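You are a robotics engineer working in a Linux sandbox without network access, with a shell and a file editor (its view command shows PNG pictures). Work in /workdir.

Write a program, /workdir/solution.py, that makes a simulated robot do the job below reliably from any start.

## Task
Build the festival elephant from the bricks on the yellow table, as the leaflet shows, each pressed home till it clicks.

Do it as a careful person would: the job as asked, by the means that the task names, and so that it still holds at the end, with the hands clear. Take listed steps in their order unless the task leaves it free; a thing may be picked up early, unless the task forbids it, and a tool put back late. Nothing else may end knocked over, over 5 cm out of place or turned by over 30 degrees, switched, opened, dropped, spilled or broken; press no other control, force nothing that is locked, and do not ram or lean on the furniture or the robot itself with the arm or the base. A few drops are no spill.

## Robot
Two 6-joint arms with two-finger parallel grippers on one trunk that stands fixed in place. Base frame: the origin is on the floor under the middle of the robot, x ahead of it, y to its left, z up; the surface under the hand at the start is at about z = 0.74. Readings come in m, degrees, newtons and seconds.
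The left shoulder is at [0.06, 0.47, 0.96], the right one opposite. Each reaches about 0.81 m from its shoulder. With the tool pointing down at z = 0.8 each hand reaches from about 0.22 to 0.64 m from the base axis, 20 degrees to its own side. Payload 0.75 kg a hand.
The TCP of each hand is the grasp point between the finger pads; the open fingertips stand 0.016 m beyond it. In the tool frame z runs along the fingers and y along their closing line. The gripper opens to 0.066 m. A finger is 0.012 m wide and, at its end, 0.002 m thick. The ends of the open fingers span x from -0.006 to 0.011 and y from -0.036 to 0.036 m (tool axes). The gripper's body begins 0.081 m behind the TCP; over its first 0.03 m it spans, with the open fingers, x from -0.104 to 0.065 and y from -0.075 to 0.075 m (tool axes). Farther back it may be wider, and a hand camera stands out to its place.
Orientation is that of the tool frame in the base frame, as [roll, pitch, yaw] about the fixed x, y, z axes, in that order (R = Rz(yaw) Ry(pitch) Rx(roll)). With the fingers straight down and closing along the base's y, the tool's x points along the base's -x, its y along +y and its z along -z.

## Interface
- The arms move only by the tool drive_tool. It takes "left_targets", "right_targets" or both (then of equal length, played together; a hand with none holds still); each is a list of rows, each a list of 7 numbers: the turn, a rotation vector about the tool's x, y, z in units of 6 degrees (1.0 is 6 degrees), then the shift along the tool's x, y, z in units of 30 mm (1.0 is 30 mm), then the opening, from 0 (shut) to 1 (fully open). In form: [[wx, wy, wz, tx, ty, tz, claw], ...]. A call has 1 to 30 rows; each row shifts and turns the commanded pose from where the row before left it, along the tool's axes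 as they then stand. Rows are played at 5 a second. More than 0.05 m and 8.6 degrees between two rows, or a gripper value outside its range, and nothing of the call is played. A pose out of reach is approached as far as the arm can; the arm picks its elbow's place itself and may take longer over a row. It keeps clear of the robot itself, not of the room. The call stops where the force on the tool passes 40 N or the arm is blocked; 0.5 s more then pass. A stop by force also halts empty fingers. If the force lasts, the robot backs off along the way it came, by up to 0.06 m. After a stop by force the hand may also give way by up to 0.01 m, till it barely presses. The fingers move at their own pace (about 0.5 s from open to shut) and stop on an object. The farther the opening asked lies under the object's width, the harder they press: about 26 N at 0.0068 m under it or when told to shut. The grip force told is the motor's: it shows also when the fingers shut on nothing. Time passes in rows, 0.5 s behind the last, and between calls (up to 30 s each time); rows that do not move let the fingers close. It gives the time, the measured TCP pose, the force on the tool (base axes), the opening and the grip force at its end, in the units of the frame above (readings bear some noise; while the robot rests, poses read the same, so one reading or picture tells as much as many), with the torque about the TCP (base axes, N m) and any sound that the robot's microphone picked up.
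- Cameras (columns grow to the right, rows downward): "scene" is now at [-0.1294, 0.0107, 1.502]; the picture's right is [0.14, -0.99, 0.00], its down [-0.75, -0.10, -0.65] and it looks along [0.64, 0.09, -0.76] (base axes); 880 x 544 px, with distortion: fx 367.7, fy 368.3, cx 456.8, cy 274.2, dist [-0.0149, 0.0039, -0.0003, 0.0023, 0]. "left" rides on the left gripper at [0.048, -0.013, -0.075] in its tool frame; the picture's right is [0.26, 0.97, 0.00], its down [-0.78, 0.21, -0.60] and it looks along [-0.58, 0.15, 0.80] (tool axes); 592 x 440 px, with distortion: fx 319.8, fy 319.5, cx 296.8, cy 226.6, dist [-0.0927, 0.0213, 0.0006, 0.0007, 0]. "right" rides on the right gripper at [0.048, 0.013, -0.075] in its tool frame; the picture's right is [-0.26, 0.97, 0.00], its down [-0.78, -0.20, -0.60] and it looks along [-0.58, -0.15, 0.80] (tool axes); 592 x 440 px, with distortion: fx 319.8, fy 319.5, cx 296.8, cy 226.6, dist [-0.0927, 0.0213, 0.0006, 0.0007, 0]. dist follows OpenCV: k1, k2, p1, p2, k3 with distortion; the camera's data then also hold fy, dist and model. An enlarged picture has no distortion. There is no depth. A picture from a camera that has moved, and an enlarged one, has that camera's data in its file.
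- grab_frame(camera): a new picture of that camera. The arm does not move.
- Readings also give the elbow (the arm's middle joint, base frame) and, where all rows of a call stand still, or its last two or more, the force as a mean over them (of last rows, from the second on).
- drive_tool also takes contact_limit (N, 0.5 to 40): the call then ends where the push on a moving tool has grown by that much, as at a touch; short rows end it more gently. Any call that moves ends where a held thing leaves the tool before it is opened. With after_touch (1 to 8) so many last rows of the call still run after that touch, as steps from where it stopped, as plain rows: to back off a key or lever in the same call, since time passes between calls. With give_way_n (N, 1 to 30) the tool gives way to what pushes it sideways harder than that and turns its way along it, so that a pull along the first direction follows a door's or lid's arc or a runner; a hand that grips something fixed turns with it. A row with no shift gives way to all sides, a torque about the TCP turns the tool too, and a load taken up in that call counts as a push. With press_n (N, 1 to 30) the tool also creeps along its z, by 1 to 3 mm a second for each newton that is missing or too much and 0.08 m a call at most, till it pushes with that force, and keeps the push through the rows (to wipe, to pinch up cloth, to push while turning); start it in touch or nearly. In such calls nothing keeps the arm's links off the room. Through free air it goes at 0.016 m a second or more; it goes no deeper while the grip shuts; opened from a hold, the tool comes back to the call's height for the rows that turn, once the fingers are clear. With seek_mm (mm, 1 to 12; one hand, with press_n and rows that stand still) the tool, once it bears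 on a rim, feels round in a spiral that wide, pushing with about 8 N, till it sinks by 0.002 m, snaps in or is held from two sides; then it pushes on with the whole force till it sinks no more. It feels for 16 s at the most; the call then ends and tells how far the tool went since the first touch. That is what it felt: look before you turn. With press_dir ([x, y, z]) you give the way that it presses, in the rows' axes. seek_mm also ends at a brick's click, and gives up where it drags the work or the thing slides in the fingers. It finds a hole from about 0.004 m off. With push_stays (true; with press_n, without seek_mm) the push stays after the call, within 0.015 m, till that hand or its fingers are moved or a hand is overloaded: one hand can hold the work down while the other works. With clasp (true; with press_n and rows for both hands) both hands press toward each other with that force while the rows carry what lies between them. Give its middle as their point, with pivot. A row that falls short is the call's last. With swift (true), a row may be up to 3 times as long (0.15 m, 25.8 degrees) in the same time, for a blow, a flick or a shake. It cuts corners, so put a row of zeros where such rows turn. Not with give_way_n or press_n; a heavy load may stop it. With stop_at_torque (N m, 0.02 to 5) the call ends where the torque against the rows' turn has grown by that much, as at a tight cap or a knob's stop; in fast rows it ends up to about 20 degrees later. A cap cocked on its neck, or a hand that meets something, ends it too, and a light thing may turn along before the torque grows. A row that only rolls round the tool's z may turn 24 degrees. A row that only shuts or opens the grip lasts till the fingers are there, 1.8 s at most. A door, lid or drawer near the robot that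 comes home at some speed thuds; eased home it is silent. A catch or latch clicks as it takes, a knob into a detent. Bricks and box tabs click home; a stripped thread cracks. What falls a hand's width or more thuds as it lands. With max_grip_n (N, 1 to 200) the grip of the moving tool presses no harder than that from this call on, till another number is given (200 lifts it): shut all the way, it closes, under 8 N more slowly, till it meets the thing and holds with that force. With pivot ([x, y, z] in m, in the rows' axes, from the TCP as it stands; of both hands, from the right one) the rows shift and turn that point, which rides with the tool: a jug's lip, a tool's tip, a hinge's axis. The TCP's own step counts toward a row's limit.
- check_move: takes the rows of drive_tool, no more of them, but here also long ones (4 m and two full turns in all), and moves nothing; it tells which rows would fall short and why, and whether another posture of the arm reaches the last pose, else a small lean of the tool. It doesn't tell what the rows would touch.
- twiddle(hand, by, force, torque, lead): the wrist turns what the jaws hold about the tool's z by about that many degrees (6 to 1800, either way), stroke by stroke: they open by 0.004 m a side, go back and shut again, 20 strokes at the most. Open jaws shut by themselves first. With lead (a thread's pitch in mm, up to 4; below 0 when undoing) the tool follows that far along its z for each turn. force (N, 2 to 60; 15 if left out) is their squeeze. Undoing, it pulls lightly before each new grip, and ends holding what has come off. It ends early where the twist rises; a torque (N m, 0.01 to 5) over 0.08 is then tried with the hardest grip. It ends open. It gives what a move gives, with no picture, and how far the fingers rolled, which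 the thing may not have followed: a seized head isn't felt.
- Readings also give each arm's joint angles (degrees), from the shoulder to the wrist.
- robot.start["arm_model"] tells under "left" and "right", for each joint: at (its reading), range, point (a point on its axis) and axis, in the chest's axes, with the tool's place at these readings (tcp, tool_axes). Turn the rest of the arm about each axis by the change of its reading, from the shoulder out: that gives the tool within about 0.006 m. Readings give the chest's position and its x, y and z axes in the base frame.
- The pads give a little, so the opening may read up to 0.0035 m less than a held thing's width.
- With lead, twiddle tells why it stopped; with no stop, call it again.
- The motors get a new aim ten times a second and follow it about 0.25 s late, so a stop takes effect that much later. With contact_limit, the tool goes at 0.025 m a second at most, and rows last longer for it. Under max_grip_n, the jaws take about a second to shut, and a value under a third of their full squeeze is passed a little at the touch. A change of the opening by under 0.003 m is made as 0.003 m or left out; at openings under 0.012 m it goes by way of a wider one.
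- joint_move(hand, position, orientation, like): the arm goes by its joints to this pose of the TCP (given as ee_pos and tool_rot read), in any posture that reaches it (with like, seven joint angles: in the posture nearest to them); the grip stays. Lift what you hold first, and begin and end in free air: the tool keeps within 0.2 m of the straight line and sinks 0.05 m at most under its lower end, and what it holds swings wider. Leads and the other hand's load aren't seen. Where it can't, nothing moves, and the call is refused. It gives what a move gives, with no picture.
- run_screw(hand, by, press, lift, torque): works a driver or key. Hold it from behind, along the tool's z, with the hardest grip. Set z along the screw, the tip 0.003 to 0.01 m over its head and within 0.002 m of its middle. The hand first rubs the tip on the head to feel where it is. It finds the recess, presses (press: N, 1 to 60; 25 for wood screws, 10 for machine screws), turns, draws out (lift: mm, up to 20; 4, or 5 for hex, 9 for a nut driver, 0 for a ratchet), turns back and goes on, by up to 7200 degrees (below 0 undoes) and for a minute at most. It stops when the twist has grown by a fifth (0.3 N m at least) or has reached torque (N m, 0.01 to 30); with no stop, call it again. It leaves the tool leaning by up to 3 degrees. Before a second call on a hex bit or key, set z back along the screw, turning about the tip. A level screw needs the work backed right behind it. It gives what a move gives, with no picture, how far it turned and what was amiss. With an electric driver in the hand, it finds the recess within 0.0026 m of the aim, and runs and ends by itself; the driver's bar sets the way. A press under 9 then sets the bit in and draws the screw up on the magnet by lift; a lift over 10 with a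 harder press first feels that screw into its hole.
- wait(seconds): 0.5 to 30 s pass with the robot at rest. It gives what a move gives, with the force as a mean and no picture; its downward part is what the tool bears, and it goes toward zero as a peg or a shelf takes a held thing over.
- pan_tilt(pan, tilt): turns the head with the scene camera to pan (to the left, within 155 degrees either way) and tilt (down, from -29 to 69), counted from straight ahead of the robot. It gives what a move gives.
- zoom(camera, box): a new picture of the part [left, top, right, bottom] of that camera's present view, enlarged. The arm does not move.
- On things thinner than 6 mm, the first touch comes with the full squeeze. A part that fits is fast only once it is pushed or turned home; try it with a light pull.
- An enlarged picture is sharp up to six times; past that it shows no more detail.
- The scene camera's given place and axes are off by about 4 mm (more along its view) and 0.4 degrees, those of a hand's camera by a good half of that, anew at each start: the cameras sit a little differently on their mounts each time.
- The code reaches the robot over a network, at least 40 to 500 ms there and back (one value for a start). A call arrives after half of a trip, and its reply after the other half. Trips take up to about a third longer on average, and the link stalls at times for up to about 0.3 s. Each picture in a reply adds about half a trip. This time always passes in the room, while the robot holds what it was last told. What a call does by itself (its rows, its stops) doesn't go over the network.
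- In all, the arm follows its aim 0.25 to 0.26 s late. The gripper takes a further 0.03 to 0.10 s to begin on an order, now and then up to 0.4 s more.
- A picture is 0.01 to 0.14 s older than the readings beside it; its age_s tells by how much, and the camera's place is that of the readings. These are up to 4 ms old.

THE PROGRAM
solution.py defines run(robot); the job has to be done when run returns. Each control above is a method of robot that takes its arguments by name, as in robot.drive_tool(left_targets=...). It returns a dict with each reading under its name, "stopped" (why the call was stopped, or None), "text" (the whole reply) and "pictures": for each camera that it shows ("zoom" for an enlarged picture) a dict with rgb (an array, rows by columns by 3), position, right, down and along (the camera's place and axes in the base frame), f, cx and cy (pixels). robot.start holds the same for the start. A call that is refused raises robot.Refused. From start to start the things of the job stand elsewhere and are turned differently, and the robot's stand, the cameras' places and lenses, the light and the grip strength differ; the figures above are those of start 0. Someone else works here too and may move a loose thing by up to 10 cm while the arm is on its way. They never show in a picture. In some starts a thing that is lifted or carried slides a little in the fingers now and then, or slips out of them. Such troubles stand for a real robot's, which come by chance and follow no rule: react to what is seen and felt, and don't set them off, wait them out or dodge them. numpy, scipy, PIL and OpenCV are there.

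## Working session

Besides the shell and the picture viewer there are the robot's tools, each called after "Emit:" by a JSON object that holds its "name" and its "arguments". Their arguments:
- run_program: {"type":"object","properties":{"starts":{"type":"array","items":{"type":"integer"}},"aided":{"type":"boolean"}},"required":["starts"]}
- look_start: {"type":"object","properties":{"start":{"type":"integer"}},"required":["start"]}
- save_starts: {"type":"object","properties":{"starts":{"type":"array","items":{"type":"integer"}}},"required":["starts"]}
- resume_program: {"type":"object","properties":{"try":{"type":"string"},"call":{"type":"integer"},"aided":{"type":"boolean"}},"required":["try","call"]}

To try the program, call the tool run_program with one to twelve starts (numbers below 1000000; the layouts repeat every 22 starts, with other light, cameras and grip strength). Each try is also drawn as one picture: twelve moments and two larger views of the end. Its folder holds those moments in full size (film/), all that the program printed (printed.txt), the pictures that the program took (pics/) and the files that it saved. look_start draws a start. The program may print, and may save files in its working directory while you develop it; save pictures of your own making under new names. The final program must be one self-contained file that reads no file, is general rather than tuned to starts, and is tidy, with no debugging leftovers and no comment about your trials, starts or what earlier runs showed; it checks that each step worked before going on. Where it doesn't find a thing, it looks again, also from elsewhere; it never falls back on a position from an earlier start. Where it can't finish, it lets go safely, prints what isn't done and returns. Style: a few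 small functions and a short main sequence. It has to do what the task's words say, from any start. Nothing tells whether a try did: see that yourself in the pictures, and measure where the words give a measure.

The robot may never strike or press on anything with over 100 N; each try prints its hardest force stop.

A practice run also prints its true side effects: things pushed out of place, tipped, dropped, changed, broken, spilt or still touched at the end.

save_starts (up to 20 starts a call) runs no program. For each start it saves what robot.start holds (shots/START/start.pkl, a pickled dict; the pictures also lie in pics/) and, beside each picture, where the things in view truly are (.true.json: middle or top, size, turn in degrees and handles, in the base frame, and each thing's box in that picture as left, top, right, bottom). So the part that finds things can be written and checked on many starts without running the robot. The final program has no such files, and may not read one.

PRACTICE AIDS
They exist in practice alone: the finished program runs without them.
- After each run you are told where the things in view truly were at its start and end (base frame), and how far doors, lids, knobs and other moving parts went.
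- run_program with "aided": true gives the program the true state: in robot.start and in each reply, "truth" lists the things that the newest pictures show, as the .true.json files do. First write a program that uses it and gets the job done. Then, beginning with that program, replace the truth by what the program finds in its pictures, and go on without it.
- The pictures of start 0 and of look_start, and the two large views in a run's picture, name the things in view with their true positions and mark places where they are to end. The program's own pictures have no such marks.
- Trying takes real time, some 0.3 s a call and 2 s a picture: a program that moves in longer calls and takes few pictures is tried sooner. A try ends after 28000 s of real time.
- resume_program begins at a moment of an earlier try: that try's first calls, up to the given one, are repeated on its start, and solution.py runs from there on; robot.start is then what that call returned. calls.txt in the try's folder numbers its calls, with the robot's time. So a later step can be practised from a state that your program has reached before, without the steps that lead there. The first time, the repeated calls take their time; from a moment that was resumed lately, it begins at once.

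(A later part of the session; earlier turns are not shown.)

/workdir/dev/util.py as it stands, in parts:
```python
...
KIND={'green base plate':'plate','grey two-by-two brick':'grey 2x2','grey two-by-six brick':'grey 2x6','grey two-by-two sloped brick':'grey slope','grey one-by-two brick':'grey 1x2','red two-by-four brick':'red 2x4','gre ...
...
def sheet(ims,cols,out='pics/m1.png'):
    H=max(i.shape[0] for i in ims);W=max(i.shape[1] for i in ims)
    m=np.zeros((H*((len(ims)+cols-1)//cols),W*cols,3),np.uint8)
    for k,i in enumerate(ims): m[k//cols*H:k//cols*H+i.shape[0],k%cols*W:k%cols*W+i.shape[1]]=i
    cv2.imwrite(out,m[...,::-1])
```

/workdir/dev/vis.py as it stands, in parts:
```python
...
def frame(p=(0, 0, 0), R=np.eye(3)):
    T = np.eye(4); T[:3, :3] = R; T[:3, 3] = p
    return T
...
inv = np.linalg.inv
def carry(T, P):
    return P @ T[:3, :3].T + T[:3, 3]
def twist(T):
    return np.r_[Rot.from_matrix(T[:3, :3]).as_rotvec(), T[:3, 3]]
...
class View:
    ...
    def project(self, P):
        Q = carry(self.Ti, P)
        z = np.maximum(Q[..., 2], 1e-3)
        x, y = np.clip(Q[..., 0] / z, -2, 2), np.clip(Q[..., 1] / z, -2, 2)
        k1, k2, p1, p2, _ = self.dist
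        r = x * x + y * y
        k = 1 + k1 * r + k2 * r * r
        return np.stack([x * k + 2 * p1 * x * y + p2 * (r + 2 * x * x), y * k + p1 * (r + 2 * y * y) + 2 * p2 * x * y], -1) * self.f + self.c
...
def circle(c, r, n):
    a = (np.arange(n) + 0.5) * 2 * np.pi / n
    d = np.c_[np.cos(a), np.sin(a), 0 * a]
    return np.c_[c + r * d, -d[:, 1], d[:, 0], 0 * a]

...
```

```bash
cd /workdir; cat dev/kin.py dev/arm.py dev/dbg.py dev/e3lib.py dev/e5.py dev/util.py
```

```text
JOINTS = [0, 1, 3, 4, 5, 6]
class Chain:
    def __init__(self, start, hand):
        m = start['arm_model'][hand]
        chest = frame(start['chest position'], np.array(start['chest axes']).T)
        self.at, self.range = np.array(m['at'])[JOINTS], np.array(m['range'])[JOINTS]
        self.points = carry(chest, np.array(m['point'])[JOINTS])
        self.axes = np.array(m['axis'])[JOINTS] @ chest[:3, :3].T
        self.axes /= np.linalg.norm(self.axes, axis=1, keepdims=True)
        self.tool = chest @ frame(m['tcp'], Rot.from_matrix(np.array(m['tool_axes']).T).as_matrix())
    def forward(self, q):
        T = np.eye(4)
        for p, R in zip(self.points, Rot.from_rotvec(self.axes * np.radians(q - self.at)[:, None]).as_matrix()):
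            T = T @ frame(p - R @ p, R)
        return T @ self.tool
    def jacobian(self, q):
        Ti = inv(self.forward(q))
        return np.stack([twist(Ti @ self.forward(q + d)) / 0.01 for d in np.eye(6) * 0.01], 1)
    def joints(self, T, q):
        for _ in range(6):
            q = q + np.linalg.lstsq(self.jacobian(q), twist(inv(self.forward(q)) @ T), rcond=1e-4)[0]
        return q
DOWN = frame(R=np.diag([-1.0, 1.0, -1.0]))
def between(A, B, t):
    return frame(A[:3, 3] + t * (B - A)[:3, 3], A[:3, :3] @ Rot.from_rotvec(t * twist(inv(A) @ B)[:3]).as_matrix())
def apart(A, B):
    v = twist(inv(A) @ B)
    return np.linalg.norm(v[3:]), np.degrees(np.linalg.norm(v[:3]))
def raised(T, dz):
    return frame((0, 0, dz)) @ T

class Arm:
    def __init__(self, robot, hand):
        self.robot, self.hand, self.chain = robot, hand, Chain(robot.start, hand)
        self.shoulder = self.chain.points[1]
        self.claw = 1.0
        self.read(robot.start)
        self.cmd = self.pose
        self.lag = np.array([[0.15, 1.5, 0.75, 0.15, 0.2, 0.15], [-0.15, 0.0, 0.1, -0.15, -0.2, -0.15]])
    def read(self, r):
        h = self.hand
        self.reply = r
        self.pose = frame(r[h + '_ee_pos'], Rot.from_euler('xyz', r[h + '_tool_rot'], degrees=True).as_matrix())
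        self.q = self.chain.joints(self.pose, np.array(r[h + '_joint angles'])[JOINTS])
        self.width, self.force = r[h + '_width'], np.array(r[h + '_force'])
        return r
    def drive(self, rows, **how):
        return self.read(self.robot.drive_tool(**{self.hand + '_targets': [[float(v) for v in row] + [float(self.claw)] for row in rows]}, **how))
    def play(self, poses, step=0.03, **how):
        rows = []
        for B in poses:
            A = self.cmd
            d, a = apart(A, B)
            n = int(max(d / step, a / 7.5)) + 1
            for i in range(n):
                v = twist(inv(between(A, B, i / n)) @ between(A, B, (i + 1) / n))
                rows.append(np.r_[np.degrees(v[:3]) / 6, v[3:] / 0.03])
            self.cmd = B
        for i in range(0, len(rows), 30):
            if self.drive(rows[i:i + 30], **how)['stopped']:
                self.cmd = self.pose
                return False
        return True
    def jump(self, T):
        self.read(self.robot.joint_move(hand=self.hand, position=T[:3, 3].tolist(), orientation=Rot.from_matrix(T[:3, :3]).as_euler('xyz', degrees=True).tolist()))
        self.cmd = T
    def step(self, T, **how):
        goal, aim = self.chain.joints(T, self.q), self.chain.joints(self.cmd, self.q)
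        move = abs(goal - self.q) > np.array([0.05, 0.06, 0.08, 0.15, 0.15, 0.25])
        way, j = (goal > self.q).astype(int), np.arange(6)
        aim = np.where(move, goal - self.lag[way, j], aim)
        ok = self.play([self.chain.forward(aim)], **how)
        if ok:
            self.lag[way, j] += 0.6 * move * (self.q - aim - self.lag[way, j])
        return ok
    def settle(self, T, tol=0.001, tries=5, **how):
        for i in range(tries):
            d, a = apart(self.pose, T)
            if d < tol and a < 1.0:
                break
            if not self.step(T, **how):
                return False
        return True
    def grip(self, claw, **how):
        self.claw = claw
        return self.drive([np.zeros(6)] * 2, **how)
    def look(self, box=None):
        r = self.robot.zoom(camera=self.hand, box=box) if box else self.robot.grab_frame(camera=self.hand)
        self.truth = r.get('truth')
        return View(next(iter(r['pictures'].values())))
    def fingers(self):
        return fingers(self.pose, self.width)
import pickle, time
from PIL import Image
np.set_printoptions(precision=2, suppress=True, linewidth=200)
KIND={'green base plate':'plate','grey two-by-two brick':'grey 2x2','grey two-by-six brick':'grey 2x6','grey two-by-two sloped brick':'grey slope','grey one-by-two brick':'grey 1x2','red two-by-four brick':'red 2x4','grey two-by-four brick':'grey 2x4','pink two-by-four brick':'pink 2x4','blue two-by-two brick':'blue 2x2','orange round brick':'orange round'}
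def tw(T):
    v=twist(T); return 'mm[%s] deg[%s]'%(' '.join('%.1f'%x for x in v[3:]*1000),' '.join('%.1f'%x for x in np.degrees(v[:3])))
def extra(r):
    return {k:v for k,v in r.items() if not k.startswith(('left','right','chest','head')) and k not in('text','pictures','truth','arm_model') and v is not None}
def true_pose(t):
    return flat(*t['centre'][:2],t['foot_top_z'][0],t['yaw']+(90 if 'one-by' in t['name'] else 0))
LOOSE=np.array([.07,.07,1,.1,.1,.01]); NEAR=np.array([.05,.05,.05,.004,.004,.004])
def pick(a,kind,B):
    M=Model([(PARTS[kind],np.eye(4))]); G=flat(0,0,0.0225)@DOWN
    a.jump(raised(B@G,0.07))
    for dz in (0.025,0):
        v=a.look(); q,B=search(v,M,B,0.025,np.arange(-12,13,4),LOOSE,a.fingers())[0]
        a.settle(raised(B@G,dz),tol=0.002 if dz else 0.001,step=0.015)
    v=a.look(); B=refine(v,M,B,B,NEAR,a.fingers()); print('grasp err',tw(inv(B@G)@a.pose))
    a.grip(0); H=inv(a.pose)@B
    a.step(raised(a.pose,0.06))
    v=a.look(); B=a.pose@H; q,B=search(v,M,B,0.008,[-4,0,4],NEAR)[0]
    H=inv(a.pose)@B; print('held',round(q,2),tw(G@H),a.width)
    return M,H
def measure(a,M,H,S,P,wide=False):
    v=a.look(); B=a.pose@H
    B=search(v,M,B,0.006,[-4,0,4],NEAR,tries=1)[0][1]; H=inv(a.pose)@B
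    bl=a.fingers()+[hull(carry(B,M.main.corners*[1.1,1.1,1.25]))]
    F=search(v,S,P,0.025 if wide else 0.006,np.arange(-6,7,2) if wide else [-2,0,2],LOOSE,bl,tries=4 if wide else 1)
    return H,F[0][1],F[0][0]
STIFF=np.array([1.05,4.6,4.0,0.7,1.7,0.7])
def run(robot):
    T=robot.start['truth']; a=Arm(robot,'left')
    P=true_pose(T[0])@flat(0,0,0,180); placed=[(PARTS['plate'],np.eye(4))]
    idx,slot=1,flat(-0.048,0,PLATE_H)
    S=Model(placed); kind=KIND[T[idx]['name']]
    B=true_pose(T[idx]); yaw=T[idx]['yaw']; B=B@flat(0,0,0,-90*round(yaw/90))
    M,H=pick(a,kind,B)
    a.jump(raised(P@slot@inv(H),0.07))
    H,P,q=measure(a,M,H,S,P,True)
    a.settle(raised(P@slot@inv(H),0.02),tol=0.002)
    for off in ((0.0015,0),(0,0.001),(0,0)):
        slot2=slot@flat(*off,0); print('OFF',off)
        for dz in (0.008,0.006):
            H,P,q=measure(a,M,H,S,P)
            a.settle(raised(P@slot2@inv(H),dz),tol=0.0006,tries=6,step=0.015)
        for dz in (None,0.004,0.002,0.0,-0.002):
            if dz is not None: a.step(raised(P@slot2@inv(H),dz))
            pred=tw(inv(P@slot)@a.pose@H)
            H,P,q=measure(a,M,H,S,P)
            print('dz',dz,'read',pred,'seen',tw(inv(P@slot)@a.pose@H),'F',a.force,extra(a.reply))
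        if off!=(0,0): a.step(raised(P@slot2@inv(H),0.014))
    q0=a.q.copy(); J=a.chain.jacobian(a.q)*180/np.pi
    per=J.T@np.r_[0,0,0,a.pose[:3,:3].T@[0,0,-1]]/STIFF
    for F in (5,10,15,20,25,30):
        a.play([a.chain.forward(q0+per*F-a.lag[1]*[0,1,1,0,0,0])])
        H,P,q=measure(a,M,H,S,P)
        print('F',F,'seen',tw(inv(P@slot)@a.pose@H),'H',tw(flat(0,0,0.0225)@DOWN@H),'F',a.force,extra(a.reply))
import sys,pickle,glob,time,numpy as np,cv2
np.set_printoptions(precision=4,suppress=True,linewidth=200)
KIND={'green base plate':'plate','grey two-by-two brick':'grey 2x2','grey two-by-six brick':'grey 2x6','grey two-by-two sloped brick':'grey slope','grey one-by-two brick':'grey 1x2','red two-by-four brick':'red 2x4','grey two-by-four brick':'grey 2x4','pink two-by-four brick':'pink 2x4','blue two-by-two brick':'blue 2x2','orange round brick':'orange round'}
def draw(L,view,items,blockers=(),k=2,crop=None):
    im=cv2.resize(view.rgb,None,fx=k,fy=k,interpolation=cv2.INTER_CUBIC)
    if len(blockers):
        h,w=view.rgb.shape[:2]
        U,V=np.meshgrid(np.arange(w),np.arange(h))
        K=np.array([[view.f[0],0,view.c[0]],[0,view.f[1],view.c[1]],[0,0,1]])
        xy=cv2.undistortPoints(np.stack([U,V],-1).reshape(-1,1,2).astype(np.float32),K,view.dist).reshape(h,w,2)
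        P=L.carry(view.T,np.dstack([xy,np.ones((h,w))])*0.4)
        m=cv2.resize(L.hidden(view.eye,P,blockers).astype(np.uint8),None,fx=k,fy=k)
        cv2.drawContours(im,cv2.findContours(m,cv2.RETR_LIST,cv2.CHAIN_APPROX_NONE)[0],-1,(0,255,255),1)
    for it in items:
        model,T=it[:2]; b=it[2] if len(it)>2 else blockers
        i,s=L.support(view,model,T,b)
        uv=(view.project(L.carry(T,model.points[i]))+0.5)*k-0.5
        for (u,v),q in zip(uv,s): cv2.circle(im,(int(u*16),int(v*16)),16,(0,255,0) if q>0.4 else (255,0,255),-1,cv2.LINE_AA,4)
    if crop is not None:
        c=(view.project(crop[0][None])[0]*k).astype(int); r=crop[1]
        im=np.pad(im,((r,r),(r,r),(0,0)))[max(c[1],0):max(c[1],0)+2*r,max(c[0],0):max(c[0],0)+2*r]
        im=np.pad(im,((0,2*r-im.shape[0]),(0,2*r-im.shape[1]),(0,0)))
    return im
def sheet(ims,cols,out='pics/m1.png'):
    H=max(i.shape[0] for i in ims);W=max(i.shape[1] for i in ims)
    m=np.zeros((H*((len(ims)+cols-1)//cols),W*cols,3),np.uint8)
    for k,i in enumerate(ims): m[k//cols*H:k//cols*H+i.shape[0],k%cols*W:k%cols*W+i.shape[1]]=i
    cv2.imwrite(out,m[...,::-1])
```

View /workdir/start0/pics/000_scene.png

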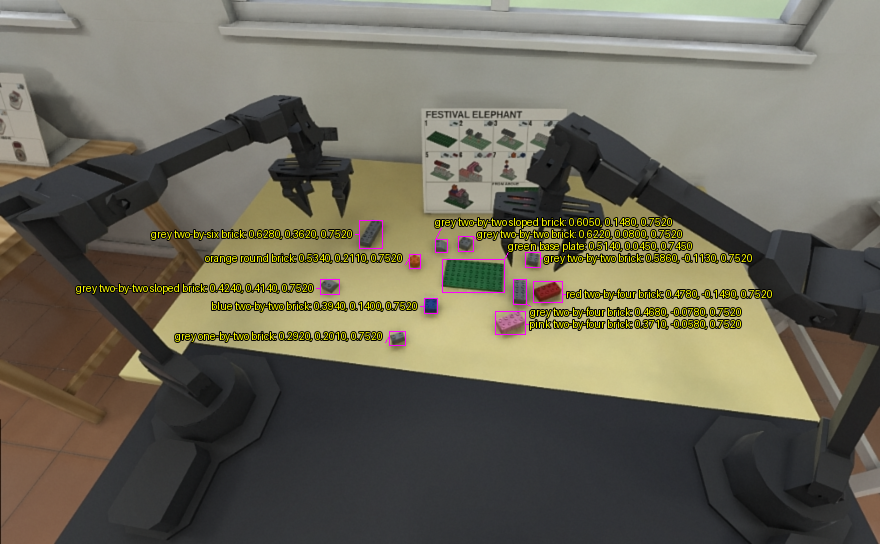

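```bash
cd /workdir; ls shots | head -30; ls shots/3 shots/3/pics; cat shots/3/pics/*scene*.true.json | head -60; ls runs; cat dev/plot.py; cat dev/e9.py
```

```text
0
1
10
11
12
13
14
15
16
17
18
19
2
3
4
5
6
7
8
9
shots/3:
pics
start.pkl

shots/3/pics:
000_left.json
000_left.png
000_left.true.json
000_right.json
000_right.png
000_right.true.json
000_scene.json
000_scene.png
000_scene.true.json
{"time_s": 0.0, "things": [{"name": "green base plate", "centre": [0.302, 0.004, 0.745], "size": [0.16, 0.096, 0.011], "yaw": -70.0, "tilt": 0, "foot_top_z": [0.74, 0.751], "box": [382, 309, 458, 370]}, {"name": "grey two-by-two brick", "centre": [0.426, -0.138, 0.752], "size": [0.032, 0.032, 0.023], "yaw": 115.0, "tilt": 0, "foot_top_z": [0.74, 0.763], "box": [459, 280, 475, 297]}, {"name": "grey two-by-two brick", "centre": [0.564, -0.106, 0.752], "size": [0.032, 0.032, 0.023], "yaw": 23.0, "tilt": 0, "foot_top_z": [0.74, 0.763], "box": [441, 245, 455, 261]}, {"name": "grey two-by-six brick", "centre": [0.582, 0.099, 0.752], "size": [0.096, 0.032, 0.023], "yaw": 60.0, "tilt": 0, "foot_top_z": [0.74, 0.763], "box": [359, 247, 395, 267]}, {"name": "grey two-by-two sloped brick", "centre": [0.66, 0.1, 0.752], "size": [0.032, 0.032, 0.023], "yaw": -162.0, "tilt": 0, "foot_top_z": [0.74, 0.763], "box": [369, 231, 383, 245]}, {"name": "grey one-by-two brick", "centre": [0.396, 0.183, 0.752], "size": [0.032, 0.016, 0.023], "yaw": 121.0, "tilt": 0, "foot_top_z": [0.74, 0.763], "box": [338, 307, 353, 322]}, {"name": "red two-by-four brick", "centre": [0.469, -0.289, 0.752], "size": [0.064, 0.032, 0.023], "yaw": 91.0, "tilt": 0, "foot_top_z": [0.74, 0.763], "box": [505, 261, 531, 278]}, {"name": "grey two-by-four brick", "centre": [0.482, -0.132, 0.752], "size": [0.064, 0.032, 0.023], "yaw":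 82.0, "tilt": 0, "foot_top_z": [0.74, 0.763], "box": [450, 266, 474, 279]}, {"name": "pink two-by-four brick", "centre": [0.287, -0.3, 0.752], "size": [0.064, 0.032, 0.023], "yaw": -23.0, "tilt": 0, "foot_top_z": [0.74, 0.763], "box": [534, 310, 550, 338]}, {"name": "grey two-by-two sloped brick", "centre": [0.485, 0.195, 0.752], "size": [0.032, 0.032, 0.023], "yaw": 53.0, "tilt": 0, "foot_top_z": [0.74, 0.763], "box": [334, 281, 351, 296]}, {"name": "blue two-by-two brick", "centre": [0.59, 0.306, 0.752], "size": [0.032, 0.032, 0.023], "yaw": 21.0, "tilt": 0, "foot_top_z": [0.74, 0.763], "box": [296, 256, 312, 272]}, {"name": "orange round brick", "centre": [0.547, 0.005, 0.752], "size": [0.032, 0.032, 0.023], "yaw": 77.0, "tilt": 0, "foot_top_z": [0.74, 0.763], "box": [404, 255, 416, 268]}]}002_start2
003_start2
004_start2
005_start12
005_start5
006_start5
007_start5
008_start12
009_start12
010_start12
011_start12
012_start12
013_start12
014_start12
import numpy as np, cv2
def plot(series,title='',W=620,H=380):
    im=np.full((H,W,3),255,np.uint8); cols=[(0,0,0),(220,0,0),(0,120,255),(0,160,0),(200,0,200),(200,150,0)]
    X=np.concatenate([s[0] for s in series]); Y=np.concatenate([s[1] for s in series])
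    x0,x1,y0,y1=X.min(),X.max(),Y.min(),Y.max()
    f=lambda x,y:(int(45+(x-x0)/(x1-x0+1e-9)*(W-55)),int(H-20-(y-y0)/(y1-y0+1e-9)*(H-40)))
    st=10**np.floor(np.log10((y1-y0)/2.5)); st*= 5 if (y1-y0)/st>20 else 2 if (y1-y0)/st>10 else 1
    for y in np.arange(np.ceil(y0/st)*st,y1,st):
        cv2.line(im,f(x0,y),f(x1,y),(225,225,225)); cv2.putText(im,'%.2g'%round(y,6),(2,f(x0,y)[1]),0,0.4,(0,0,0))
    for c,(x,y) in zip(cols,series):
        p=[f(a,b) for a,b in zip(x,y)]
        for u,v in zip(p,p[1:]): cv2.line(im,u,v,c,1,cv2.LINE_AA)
        for u in p: cv2.circle(im,u,2,c,-1)
    cv2.putText(im,title+'  x:%.3g..%.3g'%(x0,x1),(50,14),0,0.5,(0,0,0)); return im
def run(robot):
    a=Arm(robot,'left')
    for r in (0.40,0.54):
        G=flat(0.06+r,0.47,0.84,0)@DOWN
        a.jump(raised(G,0.03))
        q0=a.chain.joints(G,a.q); qb=a.chain.joints(raised(G,0.008),a.q)-np.array([0.6,1.7,1.3,0.7,-0.6,0.7])
        for name,f in (('jump',lambda:a.jump(raised(G,-0.003))),('rows',lambda:a.drive([[0,0,0,0,0,1/30]]*3)),('press',lambda:a.drive([np.zeros(6)],press_n=3))):
            E=[]
            for k in range(8):
                a.jump(a.chain.forward(qb)); p0=a.pose; a.jump(G); p1=a.pose; f(); p2=a.pose
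                E.append(np.r_[(p0-G)[:3,3],(p1-G)[:3,3],(p2-p1)[:3,3]]*1000)
            E=np.array(E); print(r,name,'back/hover/descent\n  mean',E.mean(0),'\n  sd',E.std(0,ddof=1))
```

```bash
cd /workdir; cat > dev/t6.py <<'E'
import pickle,json,glob,numpy as np,cv2,sys
sys.path.insert(0,'dev')
from util import *
col={'green':(0,150,0),'grey':(120,120,120),'red':(220,0,0),'pink':(255,150,200),'blue':(0,0,255),'orange':(255,140,0)}
ims=[]
for s in range(20):
    th={}
    for f in glob.glob(f'shots/{s}/pics/*.true.json'):
        for t in json.load(open(f))['things']: th[(t['name'],tuple(t['centre']))]=t
    im=np.full((270,400,3),255,np.uint8)
    f=lambda x,y:(int(200-y*280),int(265-x*280))
    for sy in (-.47,.47):
        cv2.circle(im,f(.06,sy),int(.58*280),(200,200,255),1); cv2.circle(im,f(.06,sy),3,(0,0,0),-1)
    cv2.line(im,f(.19,.7),f(.19,-.7),(0,0,0))
    n=0
    for t in th.values():
        c=col.get(t['name'].split()[0],(0,0,0)); a=np.radians(t['yaw']); R=np.array([[np.cos(a),-np.sin(a)],[np.sin(a),np.cos(a)]])
        P=np.array([[1,1],[1,-1],[-1,-1],[-1,1]])*np.array(t['size'][:2])/2@R.T+t['centre'][:2]
        if t['name'] in KIND: cv2.fillPoly(im,[np.array([f(*p) for p in P])],c); n+=1
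        else: cv2.polylines(im,[np.array([f(*p) for p in P])],True,c); print(s,t['name'],t['centre'],t['size'])
    cv2.putText(im,f'{s} n={n}',(4,14),0,0.5,(0,0,0)); cv2.rectangle(im,(0,0),(399,269),(0,0,0)); ims.append(im)
sheet(ims,4)
E
python dev/t6.py
```

```text
(no output)
```

View /workdir/pics/m1.png

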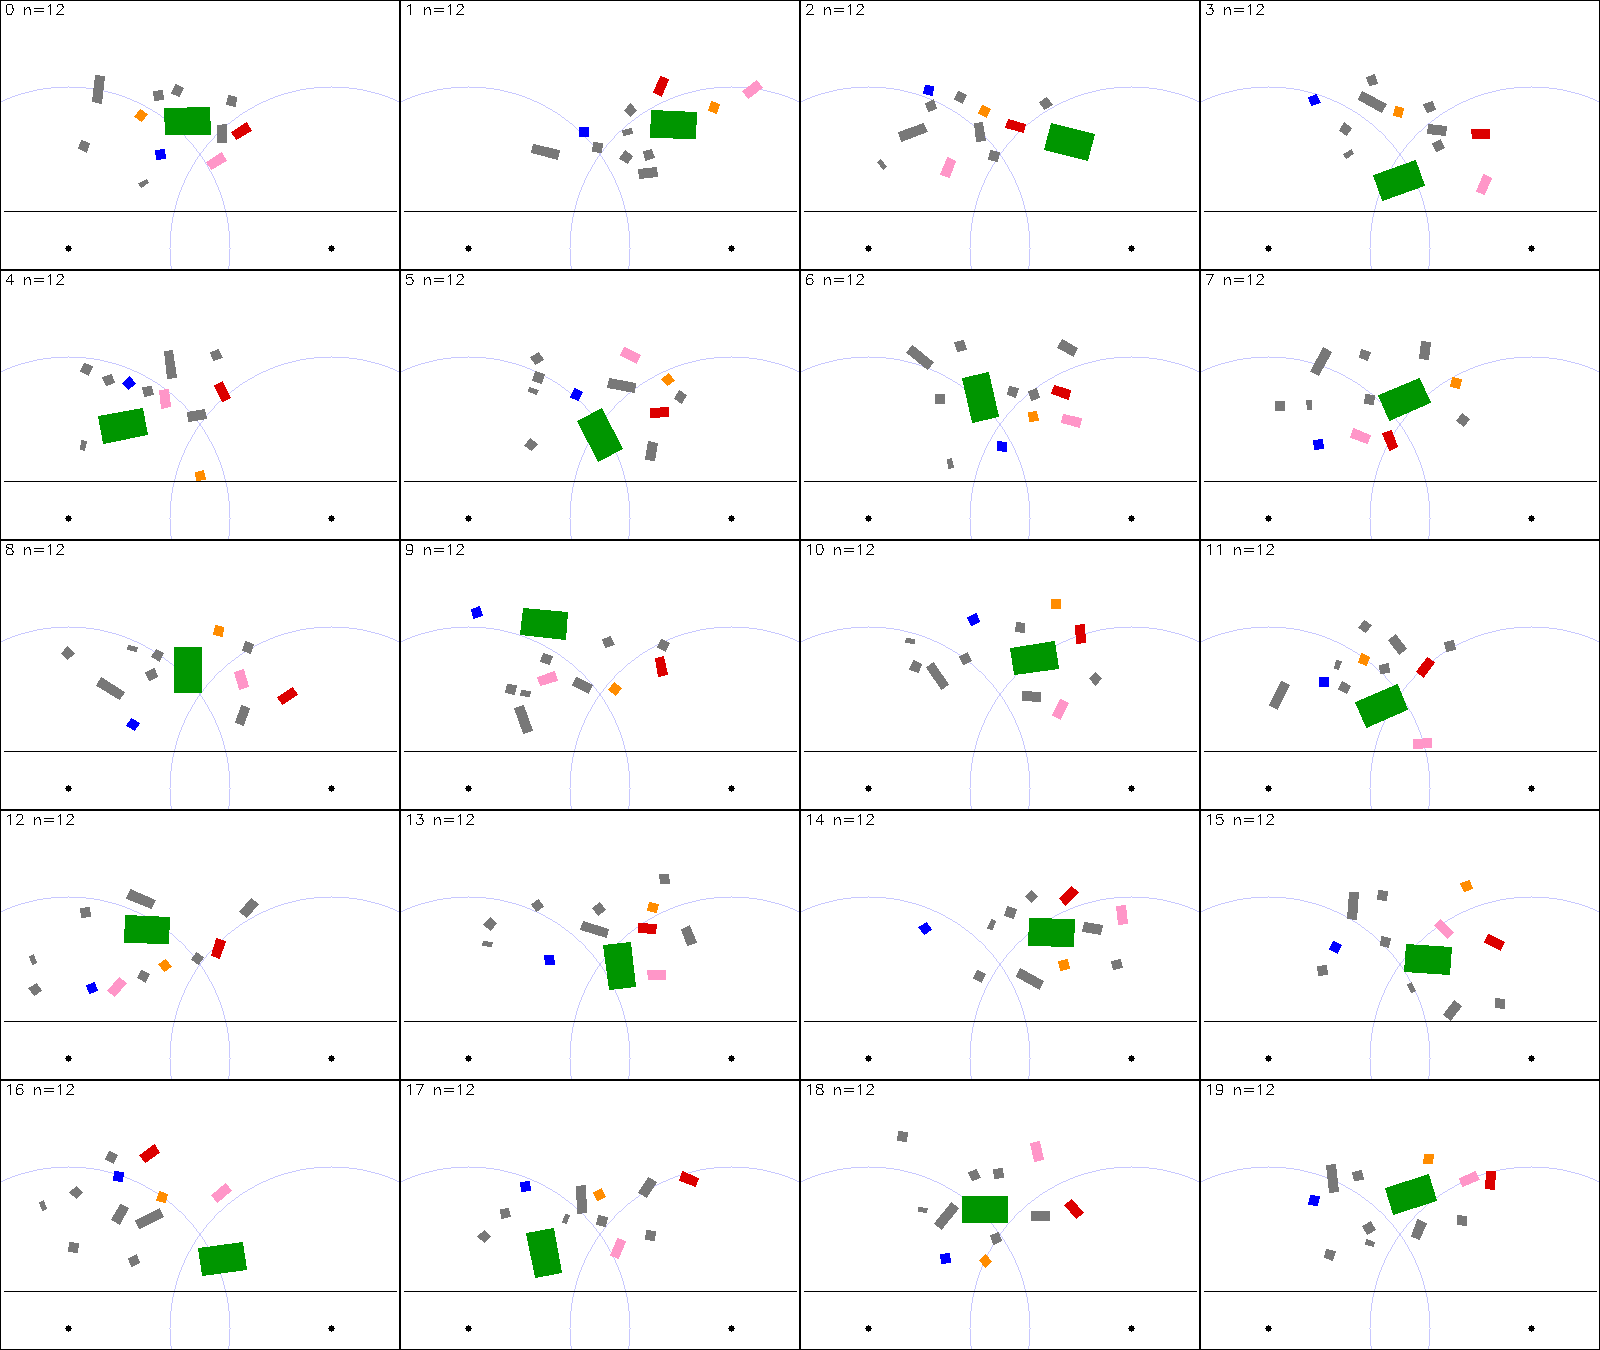

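```bash
cd /workdir; cat > dev/t7.py <<'E'
import pickle,json,glob,numpy as np,cv2,sys
sys.path.insert(0,'dev')
from util import *
s=pickle.load(open('shots/0/start.pkl','rb'))
print(s['arm_model']['left']); print([k for k in s])
ims=[]
for n in range(20):
    s=pickle.load(open(f'shots/{n}/start.pkl','rb'))
    th={}
    for f in glob.glob(f'shots/{n}/pics/*.true.json'):
        for t in json.load(open(f))['things']: th[(t['name'],tuple(t['centre']))]=t
    polys=[]
    for t in th.values():
        a=np.radians(t['yaw']); R=np.array([[np.cos(a),-np.sin(a)],[np.sin(a),np.cos(a)]])
        P=np.array([[1,1],[1,-1],[-1,-1],[-1,1]])*np.array(t['size'][:2])/2@R.T+t['centre'][:2]
        polys.append(np.vstack([np.linspace(P[i],P[(i+1)%4],20) for i in range(4)]))
    g=sorted(np.linalg.norm(a[:,None]-b,axis=2).min() for i,a in enumerate(polys) for b in polys[:i])
    print(n,np.round(np.array(g[:5])*1000),s['chest position'],np.round(np.array(s['arm_model']['left']['point'][1]),3))
    if n<6: ims+= [s['pictures']['left']['rgb']]
sheet(ims,3)
E
python dev/t7.py
```

```text
{'at': [18.79, 4.17, 0.0, 93.22, 0.1, 83.54, 18.68], 'range': [[-175.0, 175.0], [-104.0, 70.0], [0.0, 0.0], [2.0, 178.0], [-175.0, 175.0], [-105.0, 126.0], [-175.0, 175.0]], 'point': [[0.06, 0.47, -0.0481], [0.06, 0.47, 0.0], [0.06, 0.47, 0.0], [0.1369, 0.4438, 0.2949], [0.3247, 0.38, 0.2691], [0.4185, 0.348, 0.2563], [0.4169, 0.3484, 0.1516]], 'axis': [[0.0, 0.0, -1.0], [0.3221, 0.9467, 0.0], [0.0, 0.0, 0.0], [0.3221, 0.9467, 0.0], [-0.9388, 0.3194, 0.1286], [0.3219, 0.9468, -0.0018], [0.016, -0.0035, 0.9999]], 'slides': [False, False, False, False, False, False, False], 'tcp': [0.4154, 0.3487, 0.0566], 'tool_axes': [[-0.9999, 0.0009, 0.0152], [0.0009, 1.0, 0.0035], [-0.0152, 0.0035, -0.9999]]}
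['stopped', 'text', 'time', 'left_ee_pos', 'left_tool_rot', 'left_force', 'left_ft_torque', 'left_width', 'left_finger_force', 'left_joint angles', 'left_elbow', 'right_ee_pos', 'right_tool_rot', 'right_force', 'right_ft_torque', 'right_width', 'right_finger_force', 'right_joint angles', 'right_elbow', 'chest position', 'chest axes', 'head pan, tilt', 'pictures', 'arm_model']
0 [20. 26. 31. 32. 34.] [-0.0, 0.0001, 0.96] [0.06 0.47 0.  ]
1 [29. 30. 42. 42. 43.] [0.0001, 0.0001, 0.9599] [0.06 0.47 0.  ]
2 [17. 22. 41. 45. 53.] [0.0001, 0.0, 0.9599] [0.06 0.47 0.  ]
3 [16. 28. 33. 41. 55.] [0.0001, 0.0001, 0.9599] [0.06 0.47 0.  ]
4 [22. 29. 32. 38. 42.] [-0.0001, -0.0004, 0.96] [0.06 0.47 0.  ]
5 [26. 28. 40. 41. 64.] [0.0, 0.0, 0.9602] [0.06 0.47 0.  ]
6 [37. 42. 43. 46. 55.] [-0.0, 0.0, 0.9603] [0.06 0.47 0.  ]
7 [16. 37. 46. 68. 78.] [-0.0001, -0.0002, 0.9601] [0.06 0.47 0.  ]
8 [31. 39. 57. 58. 61.] [-0.0, -0.0001, 0.9601] [0.06 0.47 0.  ]
9 [20. 21. 28. 35. 41.] [0.0, 0.0, 0.9601] [0.06 0.47 0.  ]
10 [20. 48. 61. 61. 64.] [-0.0001, 0.0001, 0.9599] [0.06 0.47 0.  ]
11 [38. 39. 41. 45. 45.] [-0.0001, 0.0001, 0.9602] [0.06 0.47 0.  ]
12 [26. 27. 36. 43. 46.] [-0.0001, 0.0, 0.9601] [0.06 0.47 0.  ]
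13 [27. 36. 41. 42. 44.] [-0.0, 0.0, 0.9599] [0.06 0.47 0.  ]
14 [32. 40. 47. 51. 55.] [-0.0001, -0.0, 0.9601] [0.06 0.47 0.  ]
15 [33. 37. 56. 62. 69.] [-0.0001, 0.0001, 0.96] [0.06 0.47 0.  ]
16 [23. 30. 43. 80. 82.] [-0.0, 0.0001, 0.96] [0.06 0.47 0.  ]
17 [29. 32. 39. 44. 57.] [-0.0, 0.0, 0.9601] [0.06 0.47 0.  ]
18 [16. 35. 44. 47. 51.] [0.0, -0.0001, 0.9599] [0.06 0.47 0.  ]
19 [21. 25. 41. 42. 46.] [-0.0001, 0.0001, 0.96] [0.06 0.47 0.  ]
```

View /workdir/pics/m1.png

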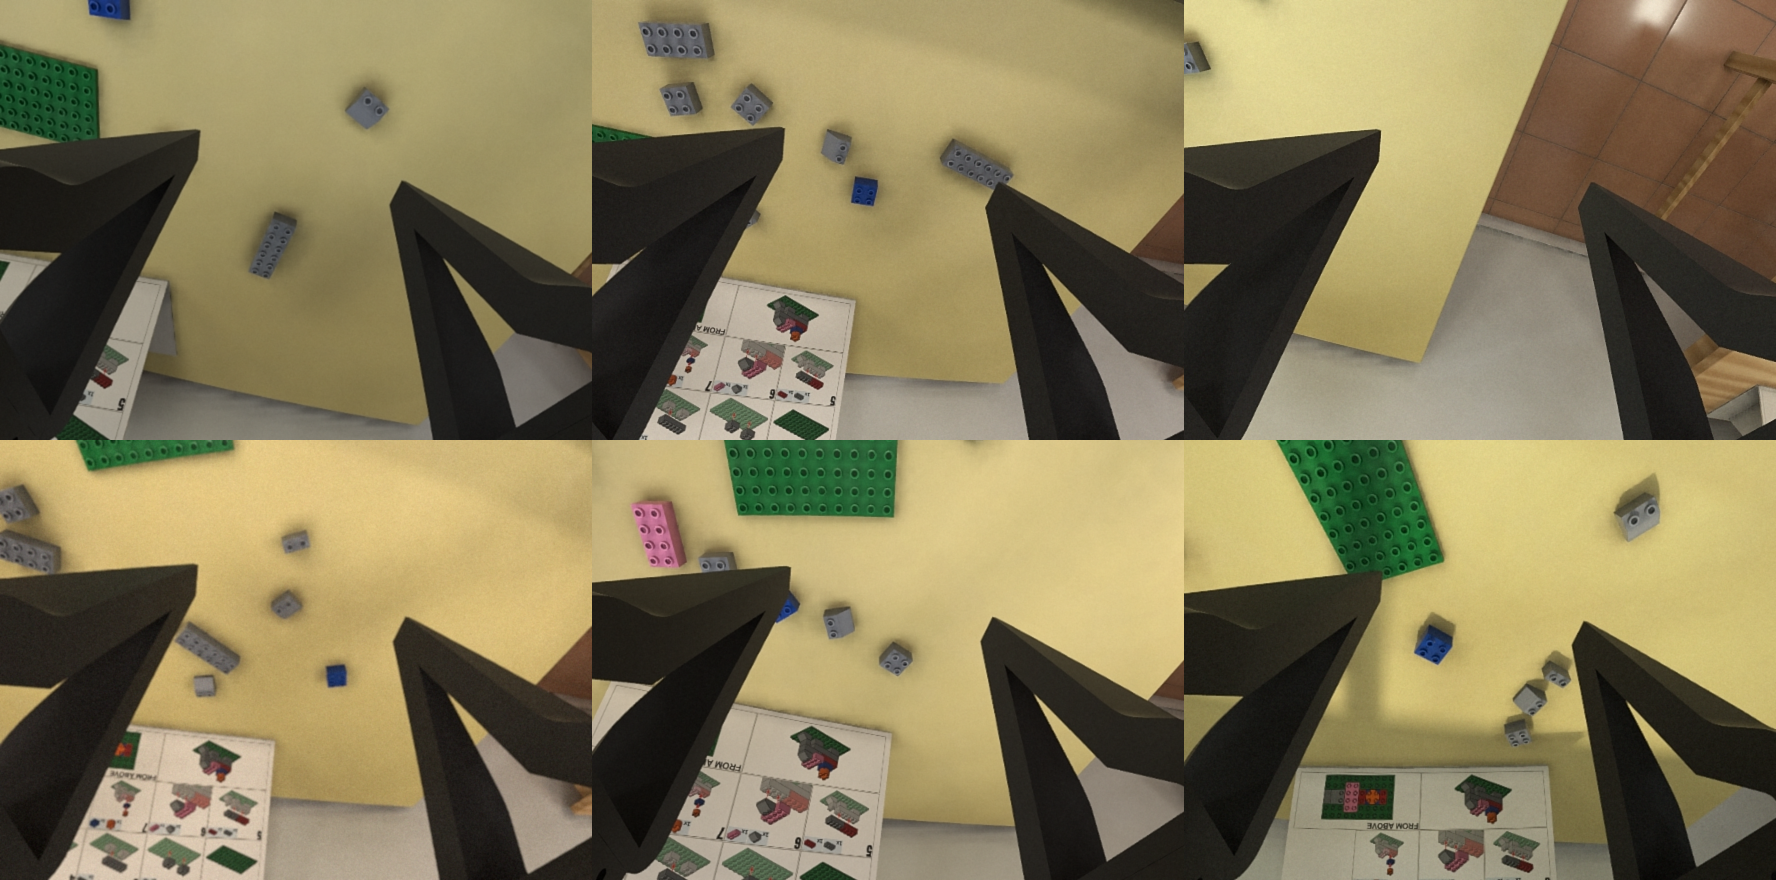

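```bash
cd /workdir; cat > dev/t8.py <<'E'
import pickle,json,glob,numpy as np,cv2,sys
sys.path.insert(0,'dev')
from util import *
from vis import *
np.set_printoptions(precision=2,suppress=True,linewidth=200)
for hand in ('left','right'):
  for n in range(20):
    s=pickle.load(open(f'shots/{n}/start.pkl','rb'))
    pose=frame(s[hand+'_ee_pos'], Rot.from_euler('xyz', s[hand+'_tool_rot'], degrees=True).as_matrix())
    v=View(s['pictures'][hand]); C=inv(pose)@v.T
    if n==0: C0=C
    g=cv2.GaussianBlur(v.rgb.astype(np.float32).max(2),(0,0),0.7)
    out=[]
    for sy in (-1,1):
        uv=v.project(carry(pose,np.array([[-0.006,sy*0.033,0.016]])))[0]
        x0,y0=int(uv[0])-25,int(uv[1])-25
        m=cv2.resize(g[y0:y0+50,x0:x0+50],None,fx=4,fy=4)<105
        y,x=np.nonzero(m)
        if not len(x): out+=[0,0]; continue
        sc=-y*1.0-sy*x*0.6
        k=sc.argmax(); out+=list(np.array([x0+x[k]/4,y0+y[k]/4])-uv)
    print(hand,n,C[:3,3]*1000,np.degrees(twist(inv(C0)@C)[:3]),v.f,v.c,np.array(out))
E
python dev/t8.py
```

```text
left 0 [ 47.05 -12.82 -74.62] [-0. -0.  0.] [319.8 319.5] [296.8 226.6] [  6.   -25.02  10.95 -25.82]
left 1 [ 47.18 -12.7  -74.78] [ 0.01 -0.08  0.06] [319.8 319.5] [296.8 226.6] [ -1.65 -25.21  16.31 -25.72]
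left 2 [ 46.96 -12.96 -74.5 ] [ 0.   -0.11  0.06] [319.8 319.5] [296.8 226.6] [  1.77 -25.15  -5.75 -22.79]
left 3 [ 47.16 -12.97 -74.67] [-0.13  0.02  0.13] [319.8 319.5] [296.8 226.6] [  2.79 -25.83  13.36 -25.14]
left 4 [ 47.39 -12.59 -74.49] [-0.06 -0.12  0.11] [319.8 319.5] [296.8 226.6] [  5.27 -25.83   8.41 -25.14]
left 5 [ 47.37 -13.05 -74.69] [-0.09  0.08  0.09] [319.8 319.5] [296.8 226.6] [  4.36 -25.56  10.23 -25.93]
left 6 [ 47.23 -12.81 -74.42] [-0.07 -0.06  0.12] [319.8 319.5] [296.8 226.6] [ 24.23 -25.59  15.46 -25.95]
left 7 [ 47.35 -12.89 -74.43] [ 0.01 -0.02  0.12] [319.8 319.5] [296.8 226.6] [ -2.74 -25.44   8.67 -25.73]
left 8 [ 47.39 -12.93 -74.64] [-0.07 -0.1   0.01] [319.8 319.5] [296.8 226.6] [ 24.39 -25.6   23.73 -25.18]
left 9 [ 47.42 -12.68 -74.15] [-0.07 -0.03  0.13] [319.8 319.5] [296.8 226.6] [  4.6  -25.46  14.28 -25.76]
left 10 [ 47.14 -12.75 -74.67] [-0.04 -0.1   0.02] [319.8 319.5] [296.8 226.6] [  6.37 -25.96  15.68 -25.63]
left 11 [ 47.29 -12.99 -74.4 ] [-0.07  0.03  0.02] [319.8 319.5] [296.8 226.6] [  2.17 -25.75  11.83 -25.44]
left 12 [ 47.31 -12.91 -74.5 ] [-0.02 -0.13  0.09] [319.8 319.5] [296.8 226.6] [  5.16 -25.03   7.41 -25.39]
left 13 [ 47.07 -12.72 -74.66] [-0.12 -0.04  0.12] [319.8 319.5] [296.8 226.6] [ -1.82 -25.46  12.55 -25.87]
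left 14 [ 47.11 -12.9  -74.5 ] [-0.03  0.04  0.06] [319.8 319.5] [296.8 226.6] [ 11.15 -25.31  20.47 -25.93]
left 15 [ 47.14 -12.76 -74.47] [-0.06 -0.   -0.05] [319.8 319.5] [296.8 226.6] [  2.76 -25.99   8.07 -25.95]
left 16 [ 47.15 -13.09 -74.64] [-0.08  0.01  0.11] [319.8 319.5] [296.8 226.6] [  1.81 -25.19  14.67 -25.57]
left 17 [ 46.96 -12.95 -74.6 ] [-0.1   0.02  0.05] [319.8 319.5] [296.8 226.6] [ -0.24 -25.41  10.34 -25.09]
left 18 [ 46.94 -12.95 -74.88] [ 0.09 -0.1   0.05] [319.8 319.5] [296.8 226.6] [ 19.01 -25.02   2.29 -25.62]
left 19 [ 47.16 -13.   -74.65] [-0.01 -0.06  0.13] [319.8 319.5] [296.8 226.6] [  9.42 -25.58  18.02 -25.88]
right 0 [ 47.04  12.92 -73.76] [ 0. -0. -0.] [319.8 319.5] [296.8 226.6] [-12.7  -25.39  -0.63 -25.85]
right 1 [ 47.28  13.25 -73.55] [-0.07  0.03  0.08] [319.8 319.5] [296.8 226.6] [-16.24 -25.2  -25.78 -25.48]
right 2 [ 47.48  13.22 -73.36] [-0.13 -0.02  0.13] [319.8 319.5] [296.8 226.6] [-15.28 -25.74  -7.41 -25.91]
right 3 [ 47.47  13.17 -73.83] [-0.12  0.11  0.12] [319.8 319.5] [296.8 226.6] [ 24.59 -17.17   5.13 -25.22]
right 4 [ 47.41  13.03 -73.3 ] [-0.12 -0.    0.08] [319.8 319.5] [296.8 226.6] [ -9.28 -25.52   1.8  -25.8 ]
right 5 [ 47.32  13.32 -73.73] [-0.09  0.13  0.02] [319.8 319.5] [296.8 226.6] [-10.95 -25.9   -5.44 -25.46]
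right 6 [ 47.52  13.24 -73.6 ] [-0.11 -0.08  0.12] [319.8 319.5] [296.8 226.6] [ -9.02 -25.52  -2.26 -25.77]
right 7 [ 47.    13.13 -73.88] [-0.01  0.01  0.09] [319.8 319.5] [296.8 226.6] [ -5.1  -25.28 -25.96 -25.46]
right 8 [ 47.54  13.09 -73.58] [-0.14  0.07  0.08] [319.8 319.5] [296.8 226.6] [-14.3  -25.28 -25.13 -25.69]
right 9 [ 47.52  13.16 -73.67] [-0.08  0.11  0.11] [319.8 319.5] [296.8 226.6] [ 24.6  -14.76   6.2  -25.86]
right 10 [ 47.3   12.92 -73.4 ] [-0.11  0.07  0.06] [319.8 319.5] [296.8 226.6] [ -5.6  -25.05   0.45 -25.36]
right 11 [ 47.13  13.31 -73.82] [-0.06  0.08  0.05] [319.8 319.5] [296.8 226.6] [ 24.16 -17.98  -7.6  -25.86]
right 12 [ 47.33  13.02 -73.52] [-0.15 -0.02  0.07] [319.8 319.5] [296.8 226.6] [-15.21 -25.8  -10.42 -25.1 ]
right 13 [ 47.59  13.17 -73.55] [-0.17  0.    0.14] [319.8 319.5] [296.8 226.6] [-10.78 -25.43 -25.29 -25.65]
right 14 [ 47.61  13.34 -73.56] [-0.11  0.02  0.04] [319.8 319.5] [296.8 226.6] [ -5.73 -25.74 -25.68 -21.07]
right 15 [ 47.48  13.02 -73.56] [-0.13  0.08  0.04] [319.8 319.5] [296.8 226.6] [ -6.06 -25.11  -2.31 -25.64]
right 16 [ 47.37  13.09 -73.4 ] [-0.11  0.06  0.08] [319.8 319.5] [296.8 226.6] [-14.52 -25.36  -5.78 -25.66]
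right 17 [ 47.53  13.26 -73.77] [-0.11  0.15  0.17] [319.8 319.5] [296.8 226.6] [ -8.97 -25.35 -25.88 -25.54]
right 18 [ 47.42  13.04 -73.5 ] [-0.04 -0.    0.04] [319.8 319.5] [296.8 226.6] [ 20.34 -25.62  -0.03 -25.07]
right 19 [ 48.95  13.36 -72.05] [-0.14  0.04  0.09] [319.8 319.5] [296.8 226.6] [ -7.21 -25.27  10.19 -25.02]
```

```bash
cd /workdir; cat > dev/t8.py <<'E'
import pickle,json,glob,numpy as np,cv2,sys
sys.path.insert(0,'dev')
from util import *
from vis import *
np.set_printoptions(precision=2,suppress=True,linewidth=200)
ims=[]
for hand in ('left',):
  for n in range(12):
    s=pickle.load(open(f'shots/{n}/start.pkl','rb'))
    pose=frame(s[hand+'_ee_pos'], Rot.from_euler('xyz', s[hand+'_tool_rot'], degrees=True).as_matrix())
    v=View(s['pictures'][hand])
    im=cv2.resize((255*(v.rgb/255.)**0.6).astype(np.uint8),None,fx=2,fy=2,interpolation=cv2.INTER_CUBIC)
    for sy in (-1,1):
      for x,c in ((-0.006,(255,0,0)),(0.006,(0,255,0))):
        for z in (0.016,0.0):
          uv=v.project(carry(pose,np.array([[x,sy*0.033,z]])))[0]
          cv2.circle(im,tuple((uv*2+0.5).astype(int)),2,c,-1)
    ims.append(im[200:520,300:900])
sheet(ims,3)
E
python dev/t8.py
```

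```text
(no output)
```

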